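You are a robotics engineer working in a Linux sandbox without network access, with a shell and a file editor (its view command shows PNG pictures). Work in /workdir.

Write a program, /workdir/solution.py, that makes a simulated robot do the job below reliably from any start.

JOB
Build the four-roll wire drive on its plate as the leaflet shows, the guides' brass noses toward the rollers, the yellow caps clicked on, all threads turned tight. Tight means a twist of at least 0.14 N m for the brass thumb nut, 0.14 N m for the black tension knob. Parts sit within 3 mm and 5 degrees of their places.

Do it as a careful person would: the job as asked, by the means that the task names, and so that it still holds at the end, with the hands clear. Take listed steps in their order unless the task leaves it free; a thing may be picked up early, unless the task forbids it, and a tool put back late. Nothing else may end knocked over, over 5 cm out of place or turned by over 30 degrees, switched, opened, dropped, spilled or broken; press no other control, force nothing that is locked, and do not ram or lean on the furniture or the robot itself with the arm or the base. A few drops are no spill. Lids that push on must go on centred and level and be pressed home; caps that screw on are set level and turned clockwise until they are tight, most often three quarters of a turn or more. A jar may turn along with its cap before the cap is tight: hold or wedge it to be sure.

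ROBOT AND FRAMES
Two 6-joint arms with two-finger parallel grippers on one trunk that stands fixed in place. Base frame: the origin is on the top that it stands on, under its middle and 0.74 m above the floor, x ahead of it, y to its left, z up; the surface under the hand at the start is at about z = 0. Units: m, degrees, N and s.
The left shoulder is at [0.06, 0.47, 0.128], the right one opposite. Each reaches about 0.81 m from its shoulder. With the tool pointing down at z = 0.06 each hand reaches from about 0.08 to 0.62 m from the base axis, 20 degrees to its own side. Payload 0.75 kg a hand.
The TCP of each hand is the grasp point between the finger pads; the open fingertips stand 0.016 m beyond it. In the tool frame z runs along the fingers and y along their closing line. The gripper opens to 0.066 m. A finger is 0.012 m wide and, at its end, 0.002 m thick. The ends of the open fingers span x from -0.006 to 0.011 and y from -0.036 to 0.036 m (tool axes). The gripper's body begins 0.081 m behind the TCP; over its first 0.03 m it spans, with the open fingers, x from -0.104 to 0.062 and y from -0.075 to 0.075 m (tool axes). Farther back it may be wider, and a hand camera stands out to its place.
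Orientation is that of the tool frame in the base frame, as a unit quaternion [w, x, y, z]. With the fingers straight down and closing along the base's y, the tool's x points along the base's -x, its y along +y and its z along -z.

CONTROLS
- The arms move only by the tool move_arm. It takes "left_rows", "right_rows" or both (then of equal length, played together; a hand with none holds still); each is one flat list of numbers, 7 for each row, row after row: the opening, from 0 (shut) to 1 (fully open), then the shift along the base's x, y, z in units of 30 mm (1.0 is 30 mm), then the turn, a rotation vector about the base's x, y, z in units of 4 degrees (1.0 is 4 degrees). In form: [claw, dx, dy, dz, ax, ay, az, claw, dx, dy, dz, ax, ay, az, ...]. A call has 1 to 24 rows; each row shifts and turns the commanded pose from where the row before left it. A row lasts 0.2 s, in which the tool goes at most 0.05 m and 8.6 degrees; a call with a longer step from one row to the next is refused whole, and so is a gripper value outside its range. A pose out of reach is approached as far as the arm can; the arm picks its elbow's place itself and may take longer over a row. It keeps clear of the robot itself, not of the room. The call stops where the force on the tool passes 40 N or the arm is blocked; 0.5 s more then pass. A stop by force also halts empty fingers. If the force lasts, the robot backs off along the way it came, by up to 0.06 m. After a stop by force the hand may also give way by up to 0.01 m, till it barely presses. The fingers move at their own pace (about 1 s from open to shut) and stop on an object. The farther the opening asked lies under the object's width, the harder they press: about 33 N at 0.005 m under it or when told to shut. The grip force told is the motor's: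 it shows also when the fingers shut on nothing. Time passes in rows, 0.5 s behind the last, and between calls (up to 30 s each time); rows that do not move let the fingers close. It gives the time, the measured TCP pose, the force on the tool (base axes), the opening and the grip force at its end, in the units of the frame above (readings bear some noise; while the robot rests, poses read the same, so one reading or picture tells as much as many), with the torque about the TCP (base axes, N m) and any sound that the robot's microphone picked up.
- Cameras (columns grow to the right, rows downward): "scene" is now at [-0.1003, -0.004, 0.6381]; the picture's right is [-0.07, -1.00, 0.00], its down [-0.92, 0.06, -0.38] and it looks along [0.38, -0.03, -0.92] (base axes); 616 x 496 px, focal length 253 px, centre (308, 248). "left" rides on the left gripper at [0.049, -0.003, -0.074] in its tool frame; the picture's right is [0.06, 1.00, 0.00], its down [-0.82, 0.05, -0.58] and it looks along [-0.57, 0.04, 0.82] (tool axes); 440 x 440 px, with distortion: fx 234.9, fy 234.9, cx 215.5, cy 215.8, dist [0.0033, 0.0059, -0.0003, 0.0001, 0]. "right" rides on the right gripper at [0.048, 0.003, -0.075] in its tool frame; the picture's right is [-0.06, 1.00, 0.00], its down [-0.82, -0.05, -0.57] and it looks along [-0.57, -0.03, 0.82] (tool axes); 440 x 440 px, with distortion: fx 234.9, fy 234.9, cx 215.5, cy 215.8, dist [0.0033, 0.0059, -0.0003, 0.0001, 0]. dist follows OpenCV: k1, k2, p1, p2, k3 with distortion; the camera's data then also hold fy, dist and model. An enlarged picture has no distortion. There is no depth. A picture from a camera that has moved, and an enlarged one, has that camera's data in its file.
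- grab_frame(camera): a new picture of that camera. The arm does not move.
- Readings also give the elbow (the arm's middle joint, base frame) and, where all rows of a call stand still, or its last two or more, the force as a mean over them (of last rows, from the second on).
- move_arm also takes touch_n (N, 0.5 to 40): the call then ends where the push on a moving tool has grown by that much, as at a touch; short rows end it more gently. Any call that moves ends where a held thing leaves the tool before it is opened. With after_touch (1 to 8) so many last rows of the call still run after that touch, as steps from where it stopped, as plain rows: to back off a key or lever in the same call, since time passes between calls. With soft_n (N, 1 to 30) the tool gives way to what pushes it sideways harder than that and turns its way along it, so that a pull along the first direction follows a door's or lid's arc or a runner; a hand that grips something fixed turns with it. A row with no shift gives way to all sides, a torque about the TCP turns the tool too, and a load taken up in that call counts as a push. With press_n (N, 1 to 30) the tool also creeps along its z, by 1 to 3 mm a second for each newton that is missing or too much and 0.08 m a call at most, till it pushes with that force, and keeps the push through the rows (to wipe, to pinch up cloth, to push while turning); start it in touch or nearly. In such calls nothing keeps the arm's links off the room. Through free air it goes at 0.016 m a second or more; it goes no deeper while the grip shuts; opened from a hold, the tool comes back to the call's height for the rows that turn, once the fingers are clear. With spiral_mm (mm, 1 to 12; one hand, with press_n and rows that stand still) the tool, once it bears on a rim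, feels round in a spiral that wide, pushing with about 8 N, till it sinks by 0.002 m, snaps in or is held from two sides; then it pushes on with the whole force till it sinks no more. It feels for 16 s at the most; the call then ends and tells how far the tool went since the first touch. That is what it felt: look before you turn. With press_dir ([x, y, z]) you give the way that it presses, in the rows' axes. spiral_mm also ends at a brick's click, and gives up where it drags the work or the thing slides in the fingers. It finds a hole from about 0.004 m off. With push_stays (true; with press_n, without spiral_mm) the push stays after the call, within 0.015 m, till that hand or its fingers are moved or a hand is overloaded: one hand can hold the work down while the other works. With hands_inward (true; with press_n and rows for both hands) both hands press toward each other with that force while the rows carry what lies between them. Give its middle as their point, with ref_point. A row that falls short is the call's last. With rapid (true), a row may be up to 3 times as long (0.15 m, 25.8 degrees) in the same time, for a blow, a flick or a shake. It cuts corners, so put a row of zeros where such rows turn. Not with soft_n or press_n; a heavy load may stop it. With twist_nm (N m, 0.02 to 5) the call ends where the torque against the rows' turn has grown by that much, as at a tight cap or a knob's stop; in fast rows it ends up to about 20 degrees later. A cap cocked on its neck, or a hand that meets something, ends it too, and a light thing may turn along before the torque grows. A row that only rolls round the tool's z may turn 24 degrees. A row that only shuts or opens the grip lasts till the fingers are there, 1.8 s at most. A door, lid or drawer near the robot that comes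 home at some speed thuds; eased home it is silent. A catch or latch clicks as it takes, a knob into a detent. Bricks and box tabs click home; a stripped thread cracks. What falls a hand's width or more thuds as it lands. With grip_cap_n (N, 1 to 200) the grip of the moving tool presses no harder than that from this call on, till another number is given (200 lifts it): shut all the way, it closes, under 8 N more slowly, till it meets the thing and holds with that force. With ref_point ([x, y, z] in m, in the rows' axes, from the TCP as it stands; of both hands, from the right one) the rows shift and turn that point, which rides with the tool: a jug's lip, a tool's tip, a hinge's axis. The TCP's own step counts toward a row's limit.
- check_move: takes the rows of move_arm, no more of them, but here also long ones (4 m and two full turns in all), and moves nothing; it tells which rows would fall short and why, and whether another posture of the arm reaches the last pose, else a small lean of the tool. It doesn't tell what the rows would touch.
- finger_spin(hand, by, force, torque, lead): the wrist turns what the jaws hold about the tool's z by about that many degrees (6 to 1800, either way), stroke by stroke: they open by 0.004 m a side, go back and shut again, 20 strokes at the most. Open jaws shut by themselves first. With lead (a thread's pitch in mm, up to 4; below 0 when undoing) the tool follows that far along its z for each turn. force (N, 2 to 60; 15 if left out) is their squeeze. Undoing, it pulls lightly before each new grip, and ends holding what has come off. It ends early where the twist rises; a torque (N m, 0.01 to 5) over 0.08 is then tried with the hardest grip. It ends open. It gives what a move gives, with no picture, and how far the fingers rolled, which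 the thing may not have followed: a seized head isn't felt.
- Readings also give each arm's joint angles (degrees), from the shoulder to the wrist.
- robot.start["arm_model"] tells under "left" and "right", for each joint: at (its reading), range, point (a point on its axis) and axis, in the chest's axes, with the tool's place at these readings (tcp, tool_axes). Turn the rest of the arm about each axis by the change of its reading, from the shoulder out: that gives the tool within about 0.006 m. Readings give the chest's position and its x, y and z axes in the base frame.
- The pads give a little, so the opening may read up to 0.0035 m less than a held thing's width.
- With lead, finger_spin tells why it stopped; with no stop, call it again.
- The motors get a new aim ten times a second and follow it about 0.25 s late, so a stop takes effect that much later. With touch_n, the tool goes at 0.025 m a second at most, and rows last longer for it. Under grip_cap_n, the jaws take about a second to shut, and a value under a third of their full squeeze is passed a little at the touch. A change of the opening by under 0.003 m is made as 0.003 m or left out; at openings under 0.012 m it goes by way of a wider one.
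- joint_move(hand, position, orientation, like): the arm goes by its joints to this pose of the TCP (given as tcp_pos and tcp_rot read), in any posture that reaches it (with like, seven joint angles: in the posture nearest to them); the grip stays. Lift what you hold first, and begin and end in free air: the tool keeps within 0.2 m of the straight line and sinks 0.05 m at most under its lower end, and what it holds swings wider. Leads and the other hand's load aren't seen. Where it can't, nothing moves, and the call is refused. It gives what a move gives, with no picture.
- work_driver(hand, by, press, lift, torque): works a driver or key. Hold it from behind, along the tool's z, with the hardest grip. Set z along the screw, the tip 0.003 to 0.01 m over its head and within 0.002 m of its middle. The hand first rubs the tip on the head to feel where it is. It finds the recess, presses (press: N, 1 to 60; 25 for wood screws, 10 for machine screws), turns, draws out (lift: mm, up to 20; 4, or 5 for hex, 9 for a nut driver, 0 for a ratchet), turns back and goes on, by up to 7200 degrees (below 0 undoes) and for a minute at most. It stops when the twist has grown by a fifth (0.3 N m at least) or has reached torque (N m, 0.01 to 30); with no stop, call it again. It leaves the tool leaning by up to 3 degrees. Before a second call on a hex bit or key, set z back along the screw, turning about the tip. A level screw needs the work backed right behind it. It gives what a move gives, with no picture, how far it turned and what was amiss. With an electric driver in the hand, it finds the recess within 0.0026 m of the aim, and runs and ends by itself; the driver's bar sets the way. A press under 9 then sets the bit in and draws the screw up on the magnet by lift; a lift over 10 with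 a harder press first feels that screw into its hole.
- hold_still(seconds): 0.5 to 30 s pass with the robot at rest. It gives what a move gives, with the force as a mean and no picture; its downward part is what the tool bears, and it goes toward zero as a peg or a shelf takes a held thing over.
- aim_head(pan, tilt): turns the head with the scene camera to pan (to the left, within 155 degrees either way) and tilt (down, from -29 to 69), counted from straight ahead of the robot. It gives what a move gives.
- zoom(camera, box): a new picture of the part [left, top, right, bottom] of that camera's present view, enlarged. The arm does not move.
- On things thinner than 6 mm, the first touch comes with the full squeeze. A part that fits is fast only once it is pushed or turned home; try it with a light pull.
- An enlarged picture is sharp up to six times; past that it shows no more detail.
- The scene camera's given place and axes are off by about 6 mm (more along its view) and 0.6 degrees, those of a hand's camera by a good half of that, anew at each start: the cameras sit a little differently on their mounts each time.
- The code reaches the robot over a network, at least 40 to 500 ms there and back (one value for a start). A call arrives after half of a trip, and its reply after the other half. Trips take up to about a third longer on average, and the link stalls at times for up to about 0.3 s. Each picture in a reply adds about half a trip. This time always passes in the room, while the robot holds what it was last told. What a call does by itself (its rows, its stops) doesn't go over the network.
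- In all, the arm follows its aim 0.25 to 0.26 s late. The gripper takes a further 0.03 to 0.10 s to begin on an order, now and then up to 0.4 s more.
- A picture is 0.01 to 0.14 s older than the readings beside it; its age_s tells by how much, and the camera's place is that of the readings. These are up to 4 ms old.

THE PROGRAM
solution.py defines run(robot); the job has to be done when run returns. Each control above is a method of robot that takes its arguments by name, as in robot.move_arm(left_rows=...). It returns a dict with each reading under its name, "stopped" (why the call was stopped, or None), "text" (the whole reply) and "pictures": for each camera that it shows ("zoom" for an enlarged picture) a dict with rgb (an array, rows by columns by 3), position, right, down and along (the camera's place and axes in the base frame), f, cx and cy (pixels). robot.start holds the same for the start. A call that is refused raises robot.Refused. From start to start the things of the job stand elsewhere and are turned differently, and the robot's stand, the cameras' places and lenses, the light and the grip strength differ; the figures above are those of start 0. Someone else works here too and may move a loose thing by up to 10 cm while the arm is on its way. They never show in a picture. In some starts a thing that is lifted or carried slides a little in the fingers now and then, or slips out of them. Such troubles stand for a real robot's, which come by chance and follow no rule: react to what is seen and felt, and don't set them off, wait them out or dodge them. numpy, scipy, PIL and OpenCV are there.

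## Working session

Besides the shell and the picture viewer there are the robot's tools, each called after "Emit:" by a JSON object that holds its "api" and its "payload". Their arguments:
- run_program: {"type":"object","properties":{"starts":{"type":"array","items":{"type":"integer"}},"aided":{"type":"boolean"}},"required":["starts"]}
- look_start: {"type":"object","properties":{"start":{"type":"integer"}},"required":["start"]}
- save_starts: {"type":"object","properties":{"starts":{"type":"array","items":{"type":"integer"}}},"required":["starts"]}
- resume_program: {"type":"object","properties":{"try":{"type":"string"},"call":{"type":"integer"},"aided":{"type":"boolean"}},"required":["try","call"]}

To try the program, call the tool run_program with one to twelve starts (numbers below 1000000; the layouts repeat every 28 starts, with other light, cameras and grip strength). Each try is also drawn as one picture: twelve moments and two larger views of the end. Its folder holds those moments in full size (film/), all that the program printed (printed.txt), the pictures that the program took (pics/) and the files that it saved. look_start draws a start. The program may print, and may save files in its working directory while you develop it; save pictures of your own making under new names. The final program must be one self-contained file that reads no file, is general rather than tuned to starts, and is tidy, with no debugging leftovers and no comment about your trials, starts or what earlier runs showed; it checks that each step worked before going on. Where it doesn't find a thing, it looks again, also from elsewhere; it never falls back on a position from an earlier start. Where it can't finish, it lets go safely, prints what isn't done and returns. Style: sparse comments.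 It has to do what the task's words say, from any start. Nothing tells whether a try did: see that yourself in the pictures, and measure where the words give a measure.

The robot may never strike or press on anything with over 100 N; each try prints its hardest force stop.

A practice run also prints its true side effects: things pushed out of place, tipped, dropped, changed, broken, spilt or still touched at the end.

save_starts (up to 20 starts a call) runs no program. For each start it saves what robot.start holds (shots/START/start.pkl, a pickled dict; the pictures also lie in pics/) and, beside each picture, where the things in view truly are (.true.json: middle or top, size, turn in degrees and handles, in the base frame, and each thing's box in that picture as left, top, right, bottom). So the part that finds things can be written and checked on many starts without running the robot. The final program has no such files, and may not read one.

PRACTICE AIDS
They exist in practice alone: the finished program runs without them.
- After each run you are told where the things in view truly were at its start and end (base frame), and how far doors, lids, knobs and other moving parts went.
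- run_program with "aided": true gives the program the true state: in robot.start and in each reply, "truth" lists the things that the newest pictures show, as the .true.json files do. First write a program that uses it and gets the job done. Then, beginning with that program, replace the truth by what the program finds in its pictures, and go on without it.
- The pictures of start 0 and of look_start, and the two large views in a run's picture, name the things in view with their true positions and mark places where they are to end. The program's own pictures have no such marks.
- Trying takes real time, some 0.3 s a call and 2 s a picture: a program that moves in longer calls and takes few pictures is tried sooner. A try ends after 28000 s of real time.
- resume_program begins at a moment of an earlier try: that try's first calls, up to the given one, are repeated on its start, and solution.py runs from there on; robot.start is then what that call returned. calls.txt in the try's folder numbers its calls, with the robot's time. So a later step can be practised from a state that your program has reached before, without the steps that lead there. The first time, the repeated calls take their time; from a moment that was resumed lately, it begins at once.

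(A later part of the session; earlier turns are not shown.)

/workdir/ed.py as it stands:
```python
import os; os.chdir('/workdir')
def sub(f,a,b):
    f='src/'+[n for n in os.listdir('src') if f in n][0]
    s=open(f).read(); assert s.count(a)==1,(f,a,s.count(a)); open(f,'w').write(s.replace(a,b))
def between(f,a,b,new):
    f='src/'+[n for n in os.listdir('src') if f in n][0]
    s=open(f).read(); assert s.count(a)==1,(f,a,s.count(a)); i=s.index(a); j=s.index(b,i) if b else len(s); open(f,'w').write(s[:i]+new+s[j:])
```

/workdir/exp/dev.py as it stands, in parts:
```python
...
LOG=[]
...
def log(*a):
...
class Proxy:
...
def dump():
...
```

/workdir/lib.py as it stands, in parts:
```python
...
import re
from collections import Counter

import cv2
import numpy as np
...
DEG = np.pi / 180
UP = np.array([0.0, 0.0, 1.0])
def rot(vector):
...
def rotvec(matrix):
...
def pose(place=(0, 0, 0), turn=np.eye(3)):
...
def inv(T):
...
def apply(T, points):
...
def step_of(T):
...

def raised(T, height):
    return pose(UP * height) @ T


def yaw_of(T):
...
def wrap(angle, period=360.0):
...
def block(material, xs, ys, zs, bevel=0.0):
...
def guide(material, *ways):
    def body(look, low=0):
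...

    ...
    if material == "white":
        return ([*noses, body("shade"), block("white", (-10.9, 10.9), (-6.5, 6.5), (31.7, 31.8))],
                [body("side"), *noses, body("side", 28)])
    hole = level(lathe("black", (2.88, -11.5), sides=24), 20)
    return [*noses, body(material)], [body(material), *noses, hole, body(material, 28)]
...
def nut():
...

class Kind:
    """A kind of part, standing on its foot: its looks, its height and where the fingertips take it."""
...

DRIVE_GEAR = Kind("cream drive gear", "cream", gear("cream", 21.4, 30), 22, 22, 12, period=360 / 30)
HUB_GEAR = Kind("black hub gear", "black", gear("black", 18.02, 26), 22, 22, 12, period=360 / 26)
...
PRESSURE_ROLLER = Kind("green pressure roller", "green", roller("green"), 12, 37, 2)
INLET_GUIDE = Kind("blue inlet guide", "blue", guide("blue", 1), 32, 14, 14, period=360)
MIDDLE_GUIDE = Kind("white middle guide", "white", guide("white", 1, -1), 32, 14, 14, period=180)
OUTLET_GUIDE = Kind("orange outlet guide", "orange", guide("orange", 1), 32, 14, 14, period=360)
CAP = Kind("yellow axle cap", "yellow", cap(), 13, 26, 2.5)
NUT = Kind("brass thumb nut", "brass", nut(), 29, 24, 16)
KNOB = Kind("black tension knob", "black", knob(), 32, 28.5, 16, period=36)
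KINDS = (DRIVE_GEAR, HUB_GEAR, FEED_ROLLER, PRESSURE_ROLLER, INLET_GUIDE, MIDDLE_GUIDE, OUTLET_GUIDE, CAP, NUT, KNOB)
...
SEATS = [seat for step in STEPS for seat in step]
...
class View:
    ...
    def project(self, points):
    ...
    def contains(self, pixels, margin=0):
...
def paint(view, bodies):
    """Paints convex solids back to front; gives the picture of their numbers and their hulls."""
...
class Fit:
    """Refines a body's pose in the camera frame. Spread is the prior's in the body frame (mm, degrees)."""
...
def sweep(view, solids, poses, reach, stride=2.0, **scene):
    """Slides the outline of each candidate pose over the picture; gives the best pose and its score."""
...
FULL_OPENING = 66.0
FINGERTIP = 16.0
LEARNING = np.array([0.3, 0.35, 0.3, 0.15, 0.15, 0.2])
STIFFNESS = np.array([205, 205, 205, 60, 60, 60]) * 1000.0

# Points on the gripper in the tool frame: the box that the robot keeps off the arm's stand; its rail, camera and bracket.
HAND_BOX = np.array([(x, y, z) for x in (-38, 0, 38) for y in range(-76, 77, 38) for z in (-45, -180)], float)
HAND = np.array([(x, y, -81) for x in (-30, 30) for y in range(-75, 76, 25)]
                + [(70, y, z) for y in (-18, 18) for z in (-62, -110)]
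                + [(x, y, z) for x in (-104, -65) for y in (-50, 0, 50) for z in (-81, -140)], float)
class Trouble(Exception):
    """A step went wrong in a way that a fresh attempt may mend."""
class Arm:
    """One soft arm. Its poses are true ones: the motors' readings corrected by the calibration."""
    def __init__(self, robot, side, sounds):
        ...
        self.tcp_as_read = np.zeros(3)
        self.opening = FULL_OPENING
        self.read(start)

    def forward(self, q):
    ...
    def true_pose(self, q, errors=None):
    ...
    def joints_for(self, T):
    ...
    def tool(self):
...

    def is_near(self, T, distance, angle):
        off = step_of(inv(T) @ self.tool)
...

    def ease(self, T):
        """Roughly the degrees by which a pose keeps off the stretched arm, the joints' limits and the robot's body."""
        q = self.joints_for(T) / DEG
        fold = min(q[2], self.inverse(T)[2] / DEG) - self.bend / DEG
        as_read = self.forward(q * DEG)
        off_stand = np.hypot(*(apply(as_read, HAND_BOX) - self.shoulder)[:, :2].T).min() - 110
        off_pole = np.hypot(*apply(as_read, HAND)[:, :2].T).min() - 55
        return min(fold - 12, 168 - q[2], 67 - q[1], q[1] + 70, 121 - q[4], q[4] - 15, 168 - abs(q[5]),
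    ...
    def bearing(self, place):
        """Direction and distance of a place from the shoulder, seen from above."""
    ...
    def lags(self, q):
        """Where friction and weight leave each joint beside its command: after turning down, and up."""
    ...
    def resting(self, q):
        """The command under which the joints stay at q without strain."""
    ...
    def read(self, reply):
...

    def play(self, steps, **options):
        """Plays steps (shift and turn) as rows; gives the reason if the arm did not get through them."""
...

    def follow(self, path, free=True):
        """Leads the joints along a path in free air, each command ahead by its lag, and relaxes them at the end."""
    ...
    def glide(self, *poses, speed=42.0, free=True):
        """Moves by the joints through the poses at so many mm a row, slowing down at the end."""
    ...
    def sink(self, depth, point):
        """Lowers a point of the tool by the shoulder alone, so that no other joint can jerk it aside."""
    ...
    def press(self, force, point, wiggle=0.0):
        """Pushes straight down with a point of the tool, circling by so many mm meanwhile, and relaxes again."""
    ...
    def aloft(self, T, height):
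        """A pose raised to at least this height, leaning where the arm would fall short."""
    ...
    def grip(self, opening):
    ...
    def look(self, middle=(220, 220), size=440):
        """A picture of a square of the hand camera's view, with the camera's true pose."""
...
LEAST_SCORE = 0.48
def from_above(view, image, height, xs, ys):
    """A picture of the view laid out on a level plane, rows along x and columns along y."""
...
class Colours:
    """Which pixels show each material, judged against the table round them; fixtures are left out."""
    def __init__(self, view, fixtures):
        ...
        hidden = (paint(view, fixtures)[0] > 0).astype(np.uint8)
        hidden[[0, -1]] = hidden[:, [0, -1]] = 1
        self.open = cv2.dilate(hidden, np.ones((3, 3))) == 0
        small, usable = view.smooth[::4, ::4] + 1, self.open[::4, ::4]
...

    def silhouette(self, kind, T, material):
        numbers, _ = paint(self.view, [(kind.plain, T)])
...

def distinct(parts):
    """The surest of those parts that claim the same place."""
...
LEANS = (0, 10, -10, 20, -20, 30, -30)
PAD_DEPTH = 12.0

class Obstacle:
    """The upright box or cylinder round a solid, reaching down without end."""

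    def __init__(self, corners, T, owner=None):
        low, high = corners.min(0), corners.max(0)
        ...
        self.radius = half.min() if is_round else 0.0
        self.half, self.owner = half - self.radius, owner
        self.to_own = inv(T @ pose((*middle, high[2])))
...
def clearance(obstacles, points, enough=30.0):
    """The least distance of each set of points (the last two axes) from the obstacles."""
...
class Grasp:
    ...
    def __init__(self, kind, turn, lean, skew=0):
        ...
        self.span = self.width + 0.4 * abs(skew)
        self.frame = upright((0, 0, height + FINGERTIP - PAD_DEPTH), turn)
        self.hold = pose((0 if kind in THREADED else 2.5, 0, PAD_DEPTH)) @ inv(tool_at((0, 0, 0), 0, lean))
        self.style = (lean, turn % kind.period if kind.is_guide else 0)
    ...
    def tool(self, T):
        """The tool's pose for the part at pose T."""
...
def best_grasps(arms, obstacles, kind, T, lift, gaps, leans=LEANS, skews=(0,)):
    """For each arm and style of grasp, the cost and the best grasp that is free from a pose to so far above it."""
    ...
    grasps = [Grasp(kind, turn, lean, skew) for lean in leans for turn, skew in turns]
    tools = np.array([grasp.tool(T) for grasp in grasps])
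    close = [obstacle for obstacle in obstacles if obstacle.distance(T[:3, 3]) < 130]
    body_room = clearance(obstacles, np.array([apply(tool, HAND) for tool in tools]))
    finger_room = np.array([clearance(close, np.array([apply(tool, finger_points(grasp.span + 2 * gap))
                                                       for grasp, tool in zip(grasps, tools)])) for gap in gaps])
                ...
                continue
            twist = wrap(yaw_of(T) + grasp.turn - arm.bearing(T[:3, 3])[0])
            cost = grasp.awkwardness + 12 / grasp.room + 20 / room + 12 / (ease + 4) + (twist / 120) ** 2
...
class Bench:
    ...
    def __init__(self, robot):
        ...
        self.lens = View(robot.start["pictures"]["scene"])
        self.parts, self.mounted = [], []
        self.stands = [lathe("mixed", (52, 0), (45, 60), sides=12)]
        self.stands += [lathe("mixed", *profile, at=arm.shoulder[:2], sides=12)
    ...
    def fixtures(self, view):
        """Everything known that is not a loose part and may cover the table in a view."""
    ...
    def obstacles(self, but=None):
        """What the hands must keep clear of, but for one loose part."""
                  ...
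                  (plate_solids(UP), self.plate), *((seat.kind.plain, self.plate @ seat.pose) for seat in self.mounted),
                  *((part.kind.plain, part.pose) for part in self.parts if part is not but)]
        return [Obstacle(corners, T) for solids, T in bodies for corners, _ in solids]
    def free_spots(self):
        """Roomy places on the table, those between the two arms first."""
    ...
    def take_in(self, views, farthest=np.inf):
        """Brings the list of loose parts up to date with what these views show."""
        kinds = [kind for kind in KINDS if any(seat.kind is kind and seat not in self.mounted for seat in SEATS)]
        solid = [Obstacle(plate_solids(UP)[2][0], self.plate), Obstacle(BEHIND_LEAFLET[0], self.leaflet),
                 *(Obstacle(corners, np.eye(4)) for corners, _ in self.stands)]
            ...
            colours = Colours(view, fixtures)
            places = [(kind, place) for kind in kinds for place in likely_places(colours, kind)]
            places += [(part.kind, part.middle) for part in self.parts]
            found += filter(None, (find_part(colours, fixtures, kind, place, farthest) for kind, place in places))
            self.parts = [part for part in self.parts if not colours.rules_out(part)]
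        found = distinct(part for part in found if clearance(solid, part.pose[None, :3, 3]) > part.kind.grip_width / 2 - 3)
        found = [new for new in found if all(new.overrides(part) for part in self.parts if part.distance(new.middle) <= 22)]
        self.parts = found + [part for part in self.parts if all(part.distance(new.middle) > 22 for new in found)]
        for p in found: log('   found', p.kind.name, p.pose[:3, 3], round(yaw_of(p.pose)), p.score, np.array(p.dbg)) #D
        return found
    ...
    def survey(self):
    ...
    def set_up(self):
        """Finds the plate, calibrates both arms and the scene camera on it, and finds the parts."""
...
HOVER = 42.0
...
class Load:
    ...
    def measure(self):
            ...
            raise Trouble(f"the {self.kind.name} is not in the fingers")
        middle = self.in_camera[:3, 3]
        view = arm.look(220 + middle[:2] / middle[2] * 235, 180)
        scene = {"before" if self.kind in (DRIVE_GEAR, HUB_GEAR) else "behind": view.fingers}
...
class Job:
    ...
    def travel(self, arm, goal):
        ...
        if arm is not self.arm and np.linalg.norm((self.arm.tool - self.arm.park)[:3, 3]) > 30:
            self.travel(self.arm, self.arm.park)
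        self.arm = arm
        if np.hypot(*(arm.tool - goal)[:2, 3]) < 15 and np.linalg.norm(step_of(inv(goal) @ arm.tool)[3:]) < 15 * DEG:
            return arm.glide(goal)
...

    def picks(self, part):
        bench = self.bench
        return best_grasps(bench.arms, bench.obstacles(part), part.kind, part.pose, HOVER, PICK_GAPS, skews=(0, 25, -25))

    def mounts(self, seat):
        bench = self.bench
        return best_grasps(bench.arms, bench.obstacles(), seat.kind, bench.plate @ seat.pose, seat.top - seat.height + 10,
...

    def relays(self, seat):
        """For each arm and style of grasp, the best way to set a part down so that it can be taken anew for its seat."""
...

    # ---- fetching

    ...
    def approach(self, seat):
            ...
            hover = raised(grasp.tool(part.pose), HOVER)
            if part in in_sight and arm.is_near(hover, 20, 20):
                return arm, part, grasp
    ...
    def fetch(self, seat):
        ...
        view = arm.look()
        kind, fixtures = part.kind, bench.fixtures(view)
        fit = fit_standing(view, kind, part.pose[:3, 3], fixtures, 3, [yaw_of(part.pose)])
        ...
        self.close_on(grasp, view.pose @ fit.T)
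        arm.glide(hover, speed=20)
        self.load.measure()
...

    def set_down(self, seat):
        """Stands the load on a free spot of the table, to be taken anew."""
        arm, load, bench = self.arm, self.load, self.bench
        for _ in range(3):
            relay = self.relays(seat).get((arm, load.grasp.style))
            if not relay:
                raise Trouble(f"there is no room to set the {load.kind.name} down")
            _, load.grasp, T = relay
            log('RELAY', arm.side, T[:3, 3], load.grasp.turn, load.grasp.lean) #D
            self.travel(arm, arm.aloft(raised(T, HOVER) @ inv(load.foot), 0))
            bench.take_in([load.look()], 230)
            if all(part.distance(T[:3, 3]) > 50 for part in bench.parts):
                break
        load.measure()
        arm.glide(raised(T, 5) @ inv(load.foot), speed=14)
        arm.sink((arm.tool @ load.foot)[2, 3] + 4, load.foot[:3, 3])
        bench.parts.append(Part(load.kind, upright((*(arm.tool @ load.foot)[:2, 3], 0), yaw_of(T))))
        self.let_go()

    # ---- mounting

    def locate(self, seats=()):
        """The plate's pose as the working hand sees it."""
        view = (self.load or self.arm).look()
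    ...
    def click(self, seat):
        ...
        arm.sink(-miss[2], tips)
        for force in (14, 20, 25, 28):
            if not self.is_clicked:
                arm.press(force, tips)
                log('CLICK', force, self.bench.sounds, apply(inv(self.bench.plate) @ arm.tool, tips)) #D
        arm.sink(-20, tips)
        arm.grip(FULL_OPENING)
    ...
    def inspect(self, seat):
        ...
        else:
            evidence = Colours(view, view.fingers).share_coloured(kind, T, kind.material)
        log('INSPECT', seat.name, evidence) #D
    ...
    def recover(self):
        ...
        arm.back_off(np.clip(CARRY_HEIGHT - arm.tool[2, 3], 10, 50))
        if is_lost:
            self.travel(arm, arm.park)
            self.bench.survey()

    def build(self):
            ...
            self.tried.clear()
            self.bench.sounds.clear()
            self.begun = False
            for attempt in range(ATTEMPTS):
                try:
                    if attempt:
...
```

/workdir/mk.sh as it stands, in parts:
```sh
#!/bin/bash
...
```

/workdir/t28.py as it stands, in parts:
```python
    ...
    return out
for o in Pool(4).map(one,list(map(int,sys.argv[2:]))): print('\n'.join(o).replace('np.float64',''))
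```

```bash
cd /workdir; cp -r src src_017; cat > e3.py <<'E'
from ed import *
import re
# shapes
sub('shapes','''        return ([*noses, body("shade"), block("white", (-10.9, 10.9), (-6.5, 6.5), (31.7, 31.8))],
                [body("side"), *noses, body("side", 28)])
''','''        return ([*noses, body("shade"), block("white", (-10.9, 10.9), (-6.5, 6.5), (0.2, 31.8))],
                [body("side"), *noses, body("side", 28)])
''')
between('shapes','class Kind:','DRIVE_GEAR =','''class Stance:
    """A way for a kind of part to rest on the table. Rest is its pose in an upright frame beneath its middle."""

    def __init__(self, kind, shape, turn=0, tilt=0):
        self.kind, self.is_lying = kind, tilt != 0
        self.rest = np.eye(4)
        if self.is_lying:
            tipped = pose(turn=rot([0, -tilt * DEG, 0])) @ upright((0, 0, -kind.height / 2), turn)
            self.rest = raised(tipped, -min(apply(tipped, corners)[:, 2].min() for corners, _ in shape))
        self.solids = [(apply(self.rest, corners), material) for corners, material in shape]
        for corners, material in self.solids:
            if material == "white":  # only the upper face is brighter than the table
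                corners[:, 2] = corners[:, 2].max()
        self.height = max(corners[:, 2].max() for corners, _ in self.solids)
        self.period = 360 if self.is_lying else kind.period * kind.is_guide


class Kind:
    """A kind of part: its looks, its height, where the fingertips take it and how it may lie after a fall."""

    def __init__(self, name, material, shapes, height, grip_width, grip_height, period=0.0, lying=()):
        self.name, self.material, self.height, self.period = name, material, height, period
        self.grip_width, self.grip_height = grip_width, grip_height
        self.is_guide = period >= 180
        self.colours = (material, "brass") if material == "white" else (material,)
        self.standing, self.lying = Stance(self, shapes[0]), [Stance(self, shapes[0], *way) for way in lying]
        self.plain, self.fine = self.standing.solids, shapes[1]


ON_EITHER_SIDE = ((90, 90), (-90, 90))
''')
sub('shapes','guide("blue", 1), 32, 14, 14, period=360)','guide("blue", 1), 32, 14, 14, period=360, lying=ON_EITHER_SIDE)')
sub('shapes','guide("orange", 1), 32, 14, 14, period=360)','guide("orange", 1), 32, 14, 14, period=360, lying=ON_EITHER_SIDE)')
sub('shapes','32, 14, 14, period=180)','32, 14, 14, period=180, lying=[(90, 90)])')
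sub('shapes','nut(), 29, 24, 16)','nut(), 29, 24, 16, lying=[(0, 93)])')
sub('shapes','28.5, 16, period=36)','28.5, 16, period=36, lying=[(0, 90)])')
# detection
sub('detect','''        hidden[[0, -1]] = hidden[:, [0, -1]] = 1
''','''        rays = (np.dstack(np.meshgrid(*map(np.arange, view.size))) - view.centre) / view.f
        hidden[rays @ view.pose[2, :2] + view.pose[2, 2] > -0.15] = 1
        hidden[[0, -1]] = hidden[:, [0, -1]] = 1
''')
between('detect','    def silhouette(self','def distinct','''    def silhouette(self, stance, T, material):
        numbers, _ = paint(self.view, [(stance.solids, T)])
        return np.array([False] + [own == material for _, own in stance.solids])[numbers]

    def agreement(self, stance, T, material):
        """The share of a part's silhouette that has its colour, less the share of a rim round it."""
        inside = self.silhouette(stance, T, material)
        rim = cv2.dilate(inside.astype(np.uint8), None, iterations=int(3 * self.view.f / T[2, 3]) + 1) > inside
        mask, shown = self.masks[material], (inside & self.open).sum()
        if shown < max(0.25 * inside.sum(), 30):
            return 0.0
        return mask[inside].sum() / shown - mask[rim].sum() / ((rim & self.open).sum() + 1)

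    def share_coloured(self, stance, T, material):
        shown = self.silhouette(stance, T, material) & self.open
        return self.masks[material][shown].sum() / (shown.sum() + 1)

    def share_shown(self, stance, T):
        corners = self.view.project(apply(T, np.concatenate([corners for corners, _ in stance.solids])))
        inside = self.silhouette(stance, T, stance.kind.material)
        return self.view.contains(corners).mean() * (inside & self.open).sum() / (inside.sum() + 1)

    def rules_out(self, part):
        """Whether the place of a part shows clearly and has nothing of its colours."""
        T = inv(self.view.pose) @ part.frame
        if not 50 < T[2, 3] < 2.0 * self.view.f or self.share_shown(part.stance, T) < 0.7:
            return False
        return all(self.share_coloured(part.stance, T, material) < 0.1 for material in part.kind.colours)

    def nose_evidence(self, stance, T):
        """Positive where brass shows at the place of a guide's nose, negative where it should and does not."""
        return (self.masks["brass"][self.silhouette(stance, T, "brass") & self.open] - 0.2).sum()


class Part:
    """A loose part in an upright frame on the table, with how sure the look was that placed it."""

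    def __init__(self, stance, frame, score=0.8):
        self.stance, self.kind, self.score = stance, stance.kind, score
        self.frame = upright(frame[:3, 3], yaw_of(frame) if stance.period else 0)
        self.pose = self.frame @ stance.rest
        self.middle = frame[:3, 3] + UP * stance.height / 2

    def distance(self, place):
        return np.hypot(*(self.middle - place)[:2])

    def overrides(self, known):
        return self.score > known.score - (0.3 if self.kind is known.kind else 0.05)


def fit_resting(view, stance, place, fixtures, reach, yaws=None):
    """Fits a part that rests on the table within so many mm of a place."""
    eye, yaws = view.pose[:3, 3], yaws or np.arange(0, stance.period or 1, 15)
    for reach in (reach, 2.0):
        guesses = [inv(view.pose) @ upright((*place[:2], 0), yaw) for yaw in yaws]
        scale = view.f / max(guesses[0][2, 3], 40)
        T = view.pose @ sweep(view, stance.solids, guesses, reach * scale, max(1.0, scale), before=fixtures)[0]
        ray = apply(T, UP * stance.height / 2) - eye
        place, yaws = T[:3, 3] - ray * T[2, 3] / ray[2], [yaw_of(T)]
    return Fit(view, stance.solids, inv(view.pose) @ upright(place, yaws[0]), [5, 5, 0.8, 0.2, 0.2, 10],
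               (max(3, 2 * scale), 2.5, 2), before=fixtures, spacing=2.0)


def likely_places(colours, stance):
    """The places on the table where a part's colour gathers."""
    xs, ys, material = np.arange(-45, 720, 3.0), np.arange(-600, 630, 3.0), stance.kind.material
    height = stance.height * (1.0 if material in ("white", "red", "green") else 0.5)
    density = cv2.GaussianBlur(from_above(colours.view, colours.masks[material], height, xs, ys), (0, 0), 3.6)
    peaks = (density > 0.15) & (density < 0.995) & (density == cv2.dilate(density, np.ones((9, 9))))
    return [(xs[i], ys[j], height) for i, j in np.argwhere(peaks)]


def find_part(colours, fixtures, stance, place, farthest):
    """The part that a view shows in this stance near a place, up to so far from the camera; else None."""
    view, kind = colours.view, stance.kind
    seen_at = apply(inv(view.pose), place)
    if not view.contains(view.project(seen_at), 4) or seen_at[2] < 50 or np.linalg.norm(seen_at) > farthest:
        return None
    fit = fit_resting(view, stance, place, fixtures, 10)
    if stance.period == 360:
        T = view.pose @ fit.T
        reverse = fit_resting(view, stance, T[:3, 3], fixtures, 3, [yaw_of(T) + 180])
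        fit = max(fit, reverse, key=lambda fit: colours.nose_evidence(stance, fit.T) if kind.is_guide else fit.support)
    T = fit.T
    if fit.support < 0.35 or abs((view.pose @ T)[2, 3]) > 7 or T[2, 3] < 40:
        return None
    agreement = max(colours.agreement(stance, T, material) for material in kind.colours)
    score = (2 * agreement + fit.support) / 3 * (0.6 + 0.4 * colours.share_shown(stance, T))
    nose_shows = kind is MIDDLE_GUIDE or kind.is_guide and stance.is_lying
    if nose_shows and colours.nose_evidence(stance, T) < 0:
        score *= 0.6 if T[2, 3] < 200 else 0.95
    if agreement < 0.35 or score < LEAST_SCORE:
        return None
    part = Part(stance, view.pose @ T, score); part.dbg = (agreement, fit.support, colours.share_coloured(stance, T, "brass")); return part #D
    return Part(stance, view.pose @ T, score)


''')
# bench
sub('bench','*((part.kind.plain, part.pose) for','*((part.stance.solids, part.frame) for')
sub('bench','''        self.parts, self.mounted = [], []
''','''        self.parts, self.mounted, self.upset = [], [], set()
''')
sub('bench','''        solid = [Obstacle(plate_solids''','''        stances = [stance for kind in kinds for stance in [kind.standing] + kind.lying * (kind in self.upset)]
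        solid = [Obstacle(plate_solids''')
between('bench','            places = [(kind, place)','            self.parts = [part for part in self.parts if not','''            places = [(stance, place) for stance in stances for place in likely_places(colours, stance)]
            places += [(stance, part.middle) for stance in stances for part in self.parts if part.kind is stance.kind]
            found += filter(None, (find_part(colours, fixtures, stance, place, farthest) for stance, place in places))
''')
sub('bench','clearance(solid, part.pose[None, :3, 3])','clearance(solid, part.frame[None, :3, 3])')
sub('bench',"p.kind.name, p.pose[:3, 3], round(yaw_of(p.pose))","p.kind.name, 'LYING' * p.stance.is_lying, p.frame[:3, 3], round(yaw_of(p.frame))")
# grasps
sub('grasp','PAD_DEPTH = 12.0','RIGHTING_LEANS, LAYING_LEANS = (-45, 50), (-90, 90)\nPAD_DEPTH = 12.0')
sub('grasp','''        self.frame = upright((0, 0, height + FINGERTIP - PAD_DEPTH), turn)
''','''        pads = (0, 0, height + FINGERTIP - PAD_DEPTH)
        if lengthwise and lean not in LEANS:  # the fingers keep off the noses
            pads = (0, 0, 8) if lean in LAYING_LEANS else (-3.5 * np.sign(lean), 0, 30)
        self.frame = upright((0, 0, 0), turn) @ pose(pads)
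''')
sub('grasp','''    tools = np.array([grasp.tool(T) for grasp in grasps])
''','''    grasps = [grasp for grasp in grasps if abs(grasp.tool(T)[2, 1]) < 0.1 and grasp.tool(T)[2, 2] < -0.55]
    tools = np.array([grasp.tool(T) for grasp in grasps])
''')
sub('grasp','''    body_room = clearance(obstacles, np.array([apply(tool, HAND) for tool in tools]))
''','''    hands = np.array([apply(tool, HAND) for tool in tools])
    body_room = np.minimum(clearance(obstacles, hands), hands[..., 2].min(1) + 4)
''')
sub('grasp','twist = wrap(yaw_of(T) + grasp.turn - arm.bearing(T[:3, 3])[0])','twist = wrap(yaw_of(tool) + 180 - arm.bearing(T[:3, 3])[0])')
sub('grasp','''    def __init__(self, corners, T, owner=None):''','''    def __init__(self, corners, T):''')
sub('grasp','''        self.half, self.owner = half - self.radius, owner''','''        self.half = half - self.radius''')
# arm
between('arm','HAND_BOX =','HAND = np','''HAND_BOX = np.array([(x, y, z) for x in (-20, 32) for y in range(-62, 63, 31) for z in (-72, -126, -180)]
                    + [(x, y, FINGERTIP) for x in (-2, 8) for y in (-40, 40)])
''')
sub('arm','''        off_stand = np.hypot(*(apply(as_read, HAND_BOX) - self.shoulder)[:, :2].T).min() - 110
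''','''        box = apply(as_read, HAND_BOX)
        out = np.hypot(*(box - self.shoulder)[:, :2].T)
        off_stand = min(np.maximum(out - radius, box[:, 2] - top).min() for radius, top in ((106, 116), (60, 200)))
''')
sub('arm','''        q = self.joints_for(T) / DEG
        fold''','''        if any(are_near(T, refused, 10, 6) for refused in self.refused):
            return -9.0
        q = self.joints_for(T) / DEG
        fold''')
between('arm','    def is_near(self','    def ease(self','')
sub('geo','def raised(T','''def are_near(a, b, distance, angle):
    turn = a[:3, :3].T @ b[:3, :3]
    return np.linalg.norm((a - b)[:3, 3]) < distance and np.trace(turn) > 1 + 2 * np.cos(angle * DEG)


def raised(T''')
sub('arm','''        self.opening = FULL_OPENING
        self.read(start)''','''        self.opening = FULL_OPENING
        self.refused = []
        self.read(start)''')
between('arm','    def play(self','    def follow(self','''    def rows(self, steps):
        return np.c_[np.full(len(steps), self.opening / FULL_OPENING), np.array(steps) / np.repeat([30, 4 * DEG], 3)]

    def steps(self, commands):
        """The shifts and turns that lead from the present command through these joint commands."""
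        poses = [self.aim, *map(self.forward, commands)]
        return [np.r_[(b - a)[:3, 3], rotvec(b[:3, :3] @ a[:3, :3].T)] for a, b in zip(poses, poses[1:])]

    def reaches(self, T):
        """Whether the arm can come down to a pose; near its limits the robot is asked."""
        if self.ease(T) > 12:
            return True
        start, end = (self.joints_for(self.aloft(T, 180)) for T in (self.tool, T))
        way_down = [self.resting(self.joints_for(raised(T, height))) for height in (40, 0)]
        rows = self.rows(self.steps([*np.linspace(start, end, 6), *way_down]))
        verdict = self.robot.check_move(**{f"{self.side}_rows": rows.ravel().tolist()})["text"]
        if re.search(r"fall short: row [\\d, ]*[78]", verdict):
            log('REFUSED', self.side, T[:3, 3], self.ease(T), verdict[:130]) #D
            self.refused.append(T)
            return False
        return True

    def play(self, steps, **options):
        """Plays steps as rows; gives the reason if the arm did not get through them."""
        for batch in np.array_split(self.rows(steps), (len(steps) + 23) // 24):
            self.read(self.robot.move_arm(**{f"{self.side}_rows": batch.ravel().tolist()}, **options))
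            if self.reply["stopped"] or OUT_OF_REACH in self.reply["text"]:
                self.aim = self.forward(self.resting(self.q))
                return self.reply["stopped"] or OUT_OF_REACH
        return None

    def send(self, commands):
        """Plays joint commands as rows, cutting up those that are too long for one."""
        steps = []
        for step in self.steps(commands):
            pieces = int(max(np.linalg.norm(step[:3]) / 49, np.linalg.norm(step[3:]) / (8.5 * DEG))) + 1
            steps += [step / pieces] * pieces
        self.aim = self.forward(commands[-1])
        reason = self.play(steps)
        if reason == OUT_OF_REACH:
            self.refused.append(self.true_pose(commands[-1] + self.lags(commands[-1]).mean(0)))
        if reason:
            raise Trouble(f"the {self.side} arm did not get there: {reason}")

''')
sub('arm','FINGERTIP = 16.0\n','FINGERTIP = 16.0\nOUT_OF_REACH = "out of reach"\n')
# job
between('job','    def picks(self','    def mounts(self','''    def picks(self, part):
        bench = self.bench
        leans = RIGHTING_LEANS * (part.kind in bench.upset) + (LAYING_LEANS if part.stance.is_lying else LEANS)
        return best_grasps(bench.arms, bench.obstacles(part), part.kind, part.pose, HOVER, PICK_GAPS, leans, (0, 25, -25))

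''')
between('job','    def relays(self','    # ---- fetching','''    def relays(self, stances, ways_on):
        """For each arm and style of grasp, the best way to set a part down so that it can be taken anew for a way on."""
        best = {}
        for spot in self.bench.free_spots():
            for part in (Part(stance, upright(spot, yaw)) for stance in stances for yaw in range(0, stance.period or 1, 90)):
                there = self.picks(part)
                onward = min((cost + ways_on[key][0] for key, (cost, _) in there.items() if key in ways_on), default=200)
                for key, (cost, grasp) in there.items():
                    if cost + onward < best.get(key, (np.inf,))[0]:
                        best[key] = cost + onward, grasp, part
        return best

    def ways_on(self, seat):
        """Ever longer ways for a part in the hand: onto its seat, by standing it down, by laying it down elsewhere."""
        ways = self.mounts(seat)
        yield ways
        for stances in ([seat.kind.standing], seat.kind.lying * (seat.kind in self.bench.upset)):
            ways = self.relays(stances, ways)
            yield ways

    def plan(self, seat):
        """The arm, the part and the grasp to begin with; None if no known part can be taken."""
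        def detour(arm, tool):
            off = step_of(inv(raised(tool, HOVER)) @ arm.tool)
            return min(1.0, np.linalg.norm(off[:3]) / 50 + np.linalg.norm(off[3:]))

        def picks():
            return [(cost + self.tried[key] + detour(key[0], grasp.tool(part.pose)) - 2 * part.score, key, part, grasp)
                    for part in self.bench.parts if part.kind is seat.kind for key, (cost, grasp) in self.picks(part).items()]

        options = picks()
        for onward in self.ways_on(seat) if options else ():
            while plans := [(cost + onward[key][0], key[0], *rest) for cost, key, *rest in options if key in onward]:
                _, arm, part, grasp = min(plans, key=lambda plan: plan[0])
                if arm.reaches(grasp.tool(part.pose)):
                    return arm, part, grasp
                options = picks()
        return None

''')
sub('job','''        self.travel(self.arm, self.arm.park)
        bench.survey()
''','''        bench.upset.add(seat.kind)
        self.travel(self.arm, self.arm.park)
        bench.survey()
''')
sub('job','arm.is_near(hover, 20, 20)','are_near(arm.tool, hover, 20, 20)')
between('job','''        kind, fixtures = part.kind, bench''','''        arm.glide(hover, speed=20)''','''        kind, solids, fixtures = part.kind, part.stance.solids, bench.fixtures(view)
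        T, _ = sweep(view, solids, [inv(view.pose) @ part.frame], 8, 2, before=fixtures)
        fit = Fit(view, solids, T, [1, 1, 1, 0.2, 0.2, 5], (5, 2.5, 2), before=fixtures, spacing=2.0)
        colours = Colours(view, fixtures)
        coloured = max(colours.share_coloured(part.stance, fit.T, material) for material in kind.colours)
        log('at part', fit.support, coloured, (view.pose @ fit.T)[:3, 3], (view.pose @ fit.T - part.frame)[:3, 3]) #D
        if fit.support < 0.25 or fit.support + coloured < 0.75:
            raise Trouble(f"the {kind.name} is not between the fingers")
        bench.parts.remove(part)
        self.close_on(grasp, view.pose @ fit.T @ part.stance.rest)
''')
between('job','    def set_down(self','    # ---- mounting','''    def set_down(self, seat):
        """Puts the load on a free spot of the table, to be taken anew."""
        arm, load, bench = self.arm, self.load, self.bench
        key = arm, load.grasp.style
        for _ in range(6):
            relay = next((ways[key] for ways in islice(self.ways_on(seat), 1, None) if key in ways), None)
            if not relay:
                break
            _, load.grasp, part = relay
            log('RELAY', arm.side, part.middle, part.stance.is_lying, load.grasp.turn, load.grasp.lean) #D
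            if not arm.reaches(load.grasp.tool(part.pose)):
                continue
            self.travel(arm, arm.aloft(raised(part.pose, HOVER) @ inv(load.foot), 0))
            bench.take_in([load.look()], 230)
            if all(other.distance(part.middle) > 45 for other in bench.parts):
                load.measure()
                arm.glide(raised(part.pose, 5) @ inv(load.foot), speed=14)
                arm.sink((arm.tool @ load.foot - part.pose)[2, 3] + 4, load.foot[:3, 3])
                bench.parts.append(part)
                return self.let_go()
        raise Trouble(f"there is no room to set the {load.kind.name} down")

''')
sub('geo','from collections import Counter\n','from collections import Counter\nfrom itertools import islice\n')
sub('job','''        middle = self.in_camera[:3, 3]
''','''        if self.grasp.lean not in LEANS:
            return False
        middle = self.in_camera[:3, 3]
''')
sub('job','share_coloured(kind, T, kind.material)','share_coloured(kind.standing, T, kind.material)')
sub('job','''        for force in (14, 20, 25, 28):
            if not self.is_clicked:
                arm.press(force, tips)
                log('CLICK', force, self.bench.sounds, apply(inv(self.bench.plate) @ arm.tool, tips)) #D
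''','''        for force in (16, 22, 27):
            arm.press(force, tips)
            log('CLICK', force, self.bench.sounds, apply(inv(self.bench.plate) @ arm.tool, tips)) #D
            if self.is_clicked:
                break
''')
sub('job','''        if is_lost:
            self.travel''','''        if is_lost:
            self.bench.upset.add(load.kind)
            self.travel''')
sub('job','''            self.bench.sounds.clear()
''','''            self.bench.sounds.clear()
            for arm in self.bench.arms:
                arm.refused.clear()
''')
sub('shapes','self.period = 360 if self.is_lying else kind.period * kind.is_guide','self.period = 360 if self.is_lying else int(kind.period * kind.is_guide)')
E
python e3.py; ./mk.sh; cat > t30.py <<'E'
from vt import *
import time
L,j=replay(17,5); b=j.bench; b.mounted=SEATS[:15]; b.upset.add(NUT)
b.parts=[p for p in b.parts if p.kind is KNOB]
arm=b.arms[1]
for i in (603,609):
    t=time.time(); F=b.take_in([handview(L,i,arm)],230); print(time.time()-t,[(p.kind.name,p.stance.is_lying,p.frame[:3,3],yaw_of(p.frame),p.score,np.array(p.dbg)) for p in F])
arm.read(L[604][2]); arm.robot.i=604; b.parts=[]; t=time.time(); b.survey(); print(time.time()-t,[(p.kind.name,p.stance.is_lying,p.frame[:3,3],yaw_of(p.frame),p.score) for p in b.parts])
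Arm.reaches=lambda s,T:True
t=time.time(); a,p,g=j.plan(SEATS[15]); print(time.time()-t,a.side,g.turn,g.lean,g.room,a.joints_for(g.tool(p.pose))/DEG)
print({(k[0].side,k[1]):round(v[0],1) for k,v in j.picks(p).items()})
t=time.time(); W=list(j.ways_on(SEATS[15])); print(time.time()-t)
for w in W[1:]: print({(k[0].side,k[1]):(round(v[0],1),v[2].middle,v[1].turn) for k,v in w.items() if abs(k[1][0])>30})
E
python t30.py | sed 's/np.float64//g; s/array//g'
```

```text
0.16236543655395508 [('brass thumb nut', True, ([ 303.86, -362.75,   -0.29]), (-73.19092683676944), (0.8399025821183116), ([0.87, 0.77, 0.89]))]
0.267258882522583 [('brass thumb nut', True, ([ 303.91, -362.31,   -0.39]), (-73.61409454331782), (0.844408336176504), ([0.87, 0.8 , 0.89]))]
1.4623634815216064 [('black tension knob', False, ([  71.91, -321.1 ,   -0.03]), (0.0), (0.9556391735886809)), ('black tension knob', False, ([355.08, 354.49,  -0.02]), (0.0), (0.9367739841723309)), ('brass thumb nut', True, ([ 305.35, -361.06,   -0.07]), (-73.26721591759839), (0.8461922108292859))]
2.011965751647949 right 0 -45 12.0 [ 51.41  17.63 125.25 -33.34  75.89 149.41]
{('right', (-45, 0)): (8.6), ('right', (50, 0)): (9.5), ('right', (-90, 0)): (22.9), ('right', (90, 0)): (22.8)}
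2.6371495723724365
{('right', (-45, 0)): ((12.7), ([ 225. , -165. ,   14.5]), 345), ('right', (50, 0)): ((13.6), ([ 225. , -165. ,   14.5]), 15), ('left', (-45, 0)): ((13.1), ([135. , 165. ,  14.5]), 270), ('left', (50, 0)): ((13.7), ([135. , 165. ,  14.5]), 225)}
{('left', (90, 0)): ((44.4), ([135.  , 165.  ,  13.52]), 180), ('right', (90, 0)): ((44.0), ([ 225.  , -165.  ,   13.52]), 180), ('left', (-90, 0)): ((44.0), ([135.  , 165.  ,  13.52]), 0), ('right', (-90, 0)): ((43.1), ([420.  , -75.  ,  13.52]), 0), ('right', (-45, 0)): ((28.7), ([420.  , -75.  ,  13.52]), 0), ('right', (50, 0)): ((30.8), ([ 225.  , -165.  ,   13.52]), 180), ('left', (-45, 0)): ((29.7), ([135.  , 165.  ,  13.52]), 0), ('left', (50, 0)): ((31.3), ([135.  , 165.  ,  13.52]), 180)}
```

```bash
cd /workdir; cat > exp/tip.py <<'E'

def run(robot):
    robot=Proxy(robot)
    try:
        j=Job(robot); b=j.bench; b.set_up()
        for seat in [SEATS[k] for k in (9,10,14,16,11)]:
          try:
            j.tried.clear(); b.upset.clear()
            j.fetch(seat); arm=j.arm
            T=raised(arm.tool,55-arm.tool[2,3])
            opts=[T@pose(turn=rot(np.array(v)*DEG)) for v in ((50,0,0),(-50,0,0))]
            opts=[raised(o,max(0,12-clearance(b.obstacles(),apply(o,HAND)))) for o in opts]
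            arm.glide(raised(T,40),max(opts,key=lambda o:min(arm.ease(o),5)-o[2,3]/50))
            j.load=None; arm.grip(60); arm.glide(raised(T,90))
            b.upset.add(seat.kind); j.travel(arm,arm.park); b.survey()
            log('TIPPED',seat.name,[(p.stance.is_lying,p.middle,round(p.score,2)) for p in b.parts if p.kind is seat.kind],{str((t['centre'],t.get('tilt'))) for e in LOG[-3:] for t in e[2].get('truth',[]) if t['name']==seat.kind.name})
            pk=j.picks
            for attempt in range(3):
                try:
                    if attempt: j.recover()
                    if not j.load and any(p.stance.is_lying and p.kind is seat.kind for p in b.parts):
                        keep=[p.middle for p in b.parts if p.kind is seat.kind and not p.stance.is_lying]
                        j.picks=lambda p:{} if any(p.distance(m)<15 for m in keep) else pk(p)
                    j.take_for(seat); log('RIGHTED',seat.name); break
                except Trouble as t: log('TROUBLE',t)
            j.picks=pk
            if j.load: j.set_down(seat)
          except Trouble as t: log('TROUBLE outer',t); j.recover()
        log('DONE')
    except Exception: log(traceback.format_exc())
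    finally: dump()
E
cat lib.py exp/dev.py exp/tip.py > solution.py
```

```text
(no output)
```

Emit:
{"api": "run_program", "payload": {"starts": [3,6,8,12], "aided": true}}

```text
start 3: the program ran to its end; ended at 1173 s after 567 calls; force stops 0; side effects: none; picture: runs/019_start3/film.png
truly, at the start (base frame, m): cream drive gear middle [0.226, 0.314, 0.011], turned 77.0 degrees; black hub gear middle [0.16, 0.033, 0.011], turned -80.0 degrees; red feed roller middle [0.065, -0.306, 0.006], turned -117.0 degrees; black hub gear middle [0.394, 0.085, 0.011], turned -167.0 degrees; red feed roller middle [0.167, -0.373, 0.006], turned 144.0 degrees; black hub gear middle [0.327, 0.237, 0.011], turned 73.0 degrees; green pressure roller middle [0.061, -0.204, 0.006], turned 20.0 degrees; black hub gear middle [0.243, 0.504, 0.011], turned -4.0 degrees; green pressure roller middle [0.264, -0.16, 0.006], turned -161.0 degrees; blue inlet guide middle [0.152, 0.189, 0.016], turned 144.0 degrees; white middle guide middle [0.283, 0.345, 0.016], turned -109.0 degrees; orange outlet guide middle [0.171, 0.282, 0.016], turned -72.0 degrees; brass thumb nut middle [0.454, -0.293, 0.015], turned 14.0 degrees; brass thumb nut middle [0.238, -0.273, 0.015], turned -144.0 degrees; yellow axle cap middle [0.45, 0.13, 0.007], turned 43.0 degrees; yellow axle cap middle [0.168, -0.126, 0.007], turned -73.0 degrees
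truly, at the end (base frame, m): cream drive gear middle [0.226, 0.314, 0.011], turned 77.0 degrees; black hub gear middle [0.16, 0.033, 0.011], turned -80.0 degrees; red feed roller middle [0.065, -0.306, 0.006], turned -117.0 degrees; black hub gear middle [0.394, 0.085, 0.011], turned -167.0 degrees; red feed roller middle [0.167, -0.373, 0.006], turned 144.0 degrees; black hub gear middle [0.327, 0.237, 0.011], turned 73.0 degrees; green pressure roller middle [0.061, -0.204, 0.006], turned 20.0 degrees; black hub gear middle [0.243, 0.504, 0.011], turned -4.0 degrees; green pressure roller middle [0.264, -0.16, 0.006], turned -161.0 degrees; blue inlet guide middle [0.188, 0.181, 0.016], turned 89.0 degrees; white middle guide middle [0.251, 0.287, 0.019], turned 117.0 degrees; orange outlet guide middle [0.216, -0.203, 0.007], turned -80.0 degrees; brass thumb nut middle [0.454, -0.293, 0.015], turned 14.0 degrees; brass thumb nut middle [0.114, 0.195, 0.015], turned -64.0 degrees; yellow axle cap middle [0.45, 0.13, 0.007], turned 43.0 degrees; yellow axle cap middle [0.168, -0.126, 0.007], turned -73.0 degrees

start 6: the program ran to its end; ended at 1249 s after 515 calls; force stops 0; side effects: none; picture: runs/019_start6/film.png
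truly, at the start (base frame, m): cream drive gear middle [0.214, 0.033, 0.011], turned 57.0 degrees; black hub gear middle [0.262, 0.35, 0.011], turned -8.0 degrees; red feed roller middle [0.451, -0.114, 0.006], turned -121.0 degrees; black hub gear middle [0.168, 0.122, 0.011], turned 119.0 degrees; red feed roller middle [0.22, -0.476, 0.006], turned -32.0 degrees; black hub gear middle [0.516, 0.214, 0.011], turned 71.0 degrees; green pressure roller middle [0.383, -0.221, 0.006], turned -59.0 degrees; black hub gear middle [0.408, 0.132, 0.011], turned 34.0 degrees; green pressure roller middle [0.435, -0.307, 0.006], turned -96.0 degrees; blue inlet guide middle [0.23, 0.181, 0.016], turned -40.0 degrees; white middle guide middle [0.383, 0.353, 0.016], turned 99.0 degrees; orange outlet guide middle [0.415, 0.208, 0.016], turned -178.0 degrees; brass thumb nut middle [0.063, -0.125, 0.015], turned 27.0 degrees; brass thumb nut middle [0.503, -0.215, 0.015], turned -153.0 degrees; yellow axle cap middle [0.219, -0.155, 0.007], turned 96.0 degrees; yellow axle cap middle [0.219, -0.106, 0.007], turned -30.0 degrees
truly, at the end (base frame, m):

start 8: the program ran to its end; ended at 554 s after 264 calls; force stops 0; side effects: none; picture: runs/019_start8/film.png
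truly, at the start (base frame, m): cream drive gear middle [0.268, 0.455, 0.011], turned 81.0 degrees; black hub gear middle [0.425, 0.154, 0.011], turned 151.0 degrees; red feed roller middle [0.445, -0.036, 0.006], turned 108.0 degrees; black hub gear middle [0.153, 0.232, 0.011], turned 85.0 degrees; red feed roller middle [0.247, -0.178, 0.006], turned 84.0 degrees; black hub gear middle [0.274, 0.264, 0.011], turned -98.0 degrees; green pressure roller middle [0.475, -0.292, 0.006], turned 118.0 degrees; black hub gear middle [0.339, 0.217, 0.011], turned 62.0 degrees; green pressure roller middle [0.164, 0.009, 0.006], turned 106.0 degrees; blue inlet guide middle [0.36, 0.282, 0.016], turned 29.0 degrees; white middle guide middle [0.456, 0.348, 0.016], turned 116.0 degrees; orange outlet guide middle [0.197, 0.347, 0.016], turned 95.0 degrees; brass thumb nut middle [0.336, -0.136, 0.015], turned 179.0 degrees; brass thumb nut middle [0.39, -0.095, 0.015], turned -82.0 degrees; yellow axle cap middle [0.503, -0.094, 0.007], turned -155.0 degrees; yellow axle cap middle [0.258, -0.3, 0.007], turned 4.0 degrees
truly, at the end (base frame, m): cream drive gear middle [0.268, 0.455, 0.011], turned 81.0 degrees; black hub gear middle [0.425, 0.154, 0.011], turned 151.0 degrees; red feed roller middle [0.445, -0.036, 0.006], turned 108.0 degrees; black hub gear middle [0.153, 0.232, 0.011], turned 85.0 degrees; red feed roller middle [0.247, -0.178, 0.006], turned 84.0 degrees; black hub gear middle [0.274, 0.264, 0.011], turned -98.0 degrees; green pressure roller middle [0.475, -0.292, 0.006], turned 118.0 degrees; black hub gear middle [0.32, 0.268, 0.011], turned 58.0 degrees; green pressure roller middle [0.164, 0.009, 0.006], turned 106.0 degrees; blue inlet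 guide middle [0.196, 0.128, 0.016], turned -2.0 degrees; white middle guide middle [0.449, 0.344, 0.016], turned 117.0 degrees; orange outlet guide middle [0.196, -0.102, 0.016], turned -90.0 degrees; brass thumb nut middle [0.309, -0.122, 0.015], turned -151.0 degrees; brass thumb nut middle [0.124, 0.168, 0.015], turned -31.0 degrees; yellow axle cap middle [0.503, -0.094, 0.007], turned -155.0 degrees; yellow axle cap middle [0.258, -0.3, 0.007], turned 4.0 degrees

start 12: the program ran to its end; ended at 739 s after 337 calls; force stops 0; side effects: wf guide2 is still touched; picture: runs/019_start12/film.png
truly, at the start (base frame, m): cream drive gear middle [0.154, 0.023, 0.011], turned -38.0 degrees; black hub gear middle [0.378, -0.006, 0.011], turned -101.0 degrees; red feed roller middle [0.333, -0.439, 0.006], turned -37.0 degrees; black hub gear middle [0.374, 0.172, 0.011], turned -145.0 degrees; red feed roller middle [0.461, -0.281, 0.006], turned -109.0 degrees; black hub gear middle [0.303, 0.111, 0.011], turned -94.0 degrees; green pressure roller middle [0.23, -0.421, 0.006], turned 57.0 degrees; black hub gear middle [0.267, 0.271, 0.011], turned 170.0 degrees; green pressure roller middle [0.106, -0.071, 0.006], turned 73.0 degrees; blue inlet guide middle [0.196, 0.092, 0.016], turned 30.0 degrees; white middle guide middle [0.158, 0.167, 0.016], turned 141.0 degrees; orange outlet guide middle [0.084, 0.132, 0.016], turned -84.0 degrees; brass thumb nut middle [0.275, -0.298, 0.015], turned -117.0 degrees; brass thumb nut middle [0.046, -0.349, 0.015], turned 24.0 degrees; yellow axle cap middle [0.469, -0.466, 0.007], turned -114.0 degrees; yellow axle cap middle [0.062, -0.164, 0.007], turned 14.0 degrees
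truly, at the end (base frame, m): cream drive gear middle [0.154, 0.023, 0.011], turned -38.0 degrees; black hub gear middle [0.378, -0.006, 0.011], turned -101.0 degrees; red feed roller middle [0.333, -0.439, 0.006], turned -37.0 degrees; black hub gear middle [0.374, 0.172, 0.011], turned -145.0 degrees; red feed roller middle [0.461, -0.281, 0.006], turned -109.0 degrees; black hub gear middle [0.303, 0.111, 0.011], turned -94.0 degrees; green pressure roller middle [0.23, -0.421, 0.006], turned 57.0 degrees; black hub gear middle [0.267, 0.271, 0.011], turned 170.0 degrees; blue inlet guide middle [0.211, 0.086, 0.016], turned -90.0 degrees; white middle guide middle [0.12, 0.187, 0.019], turned -84.0 degrees; orange outlet guide middle [0.106, 0.116, 0.086], turned -94.0 degrees; brass thumb nut middle [0.133, -0.151, 0.015], turned -99.0 degrees; yellow axle cap middle [0.469, -0.466, 0.007], turned -114.0 degrees; black tension knob middle [0.102, 0.321, 0.016], turned -30.0 degrees; black tension knob middle [0.239, 0.164, 0.016], turned -167.0 degrees; orange clamp bar middle [0.265, 0.84, 0.007], turned -91.0 degrees
```

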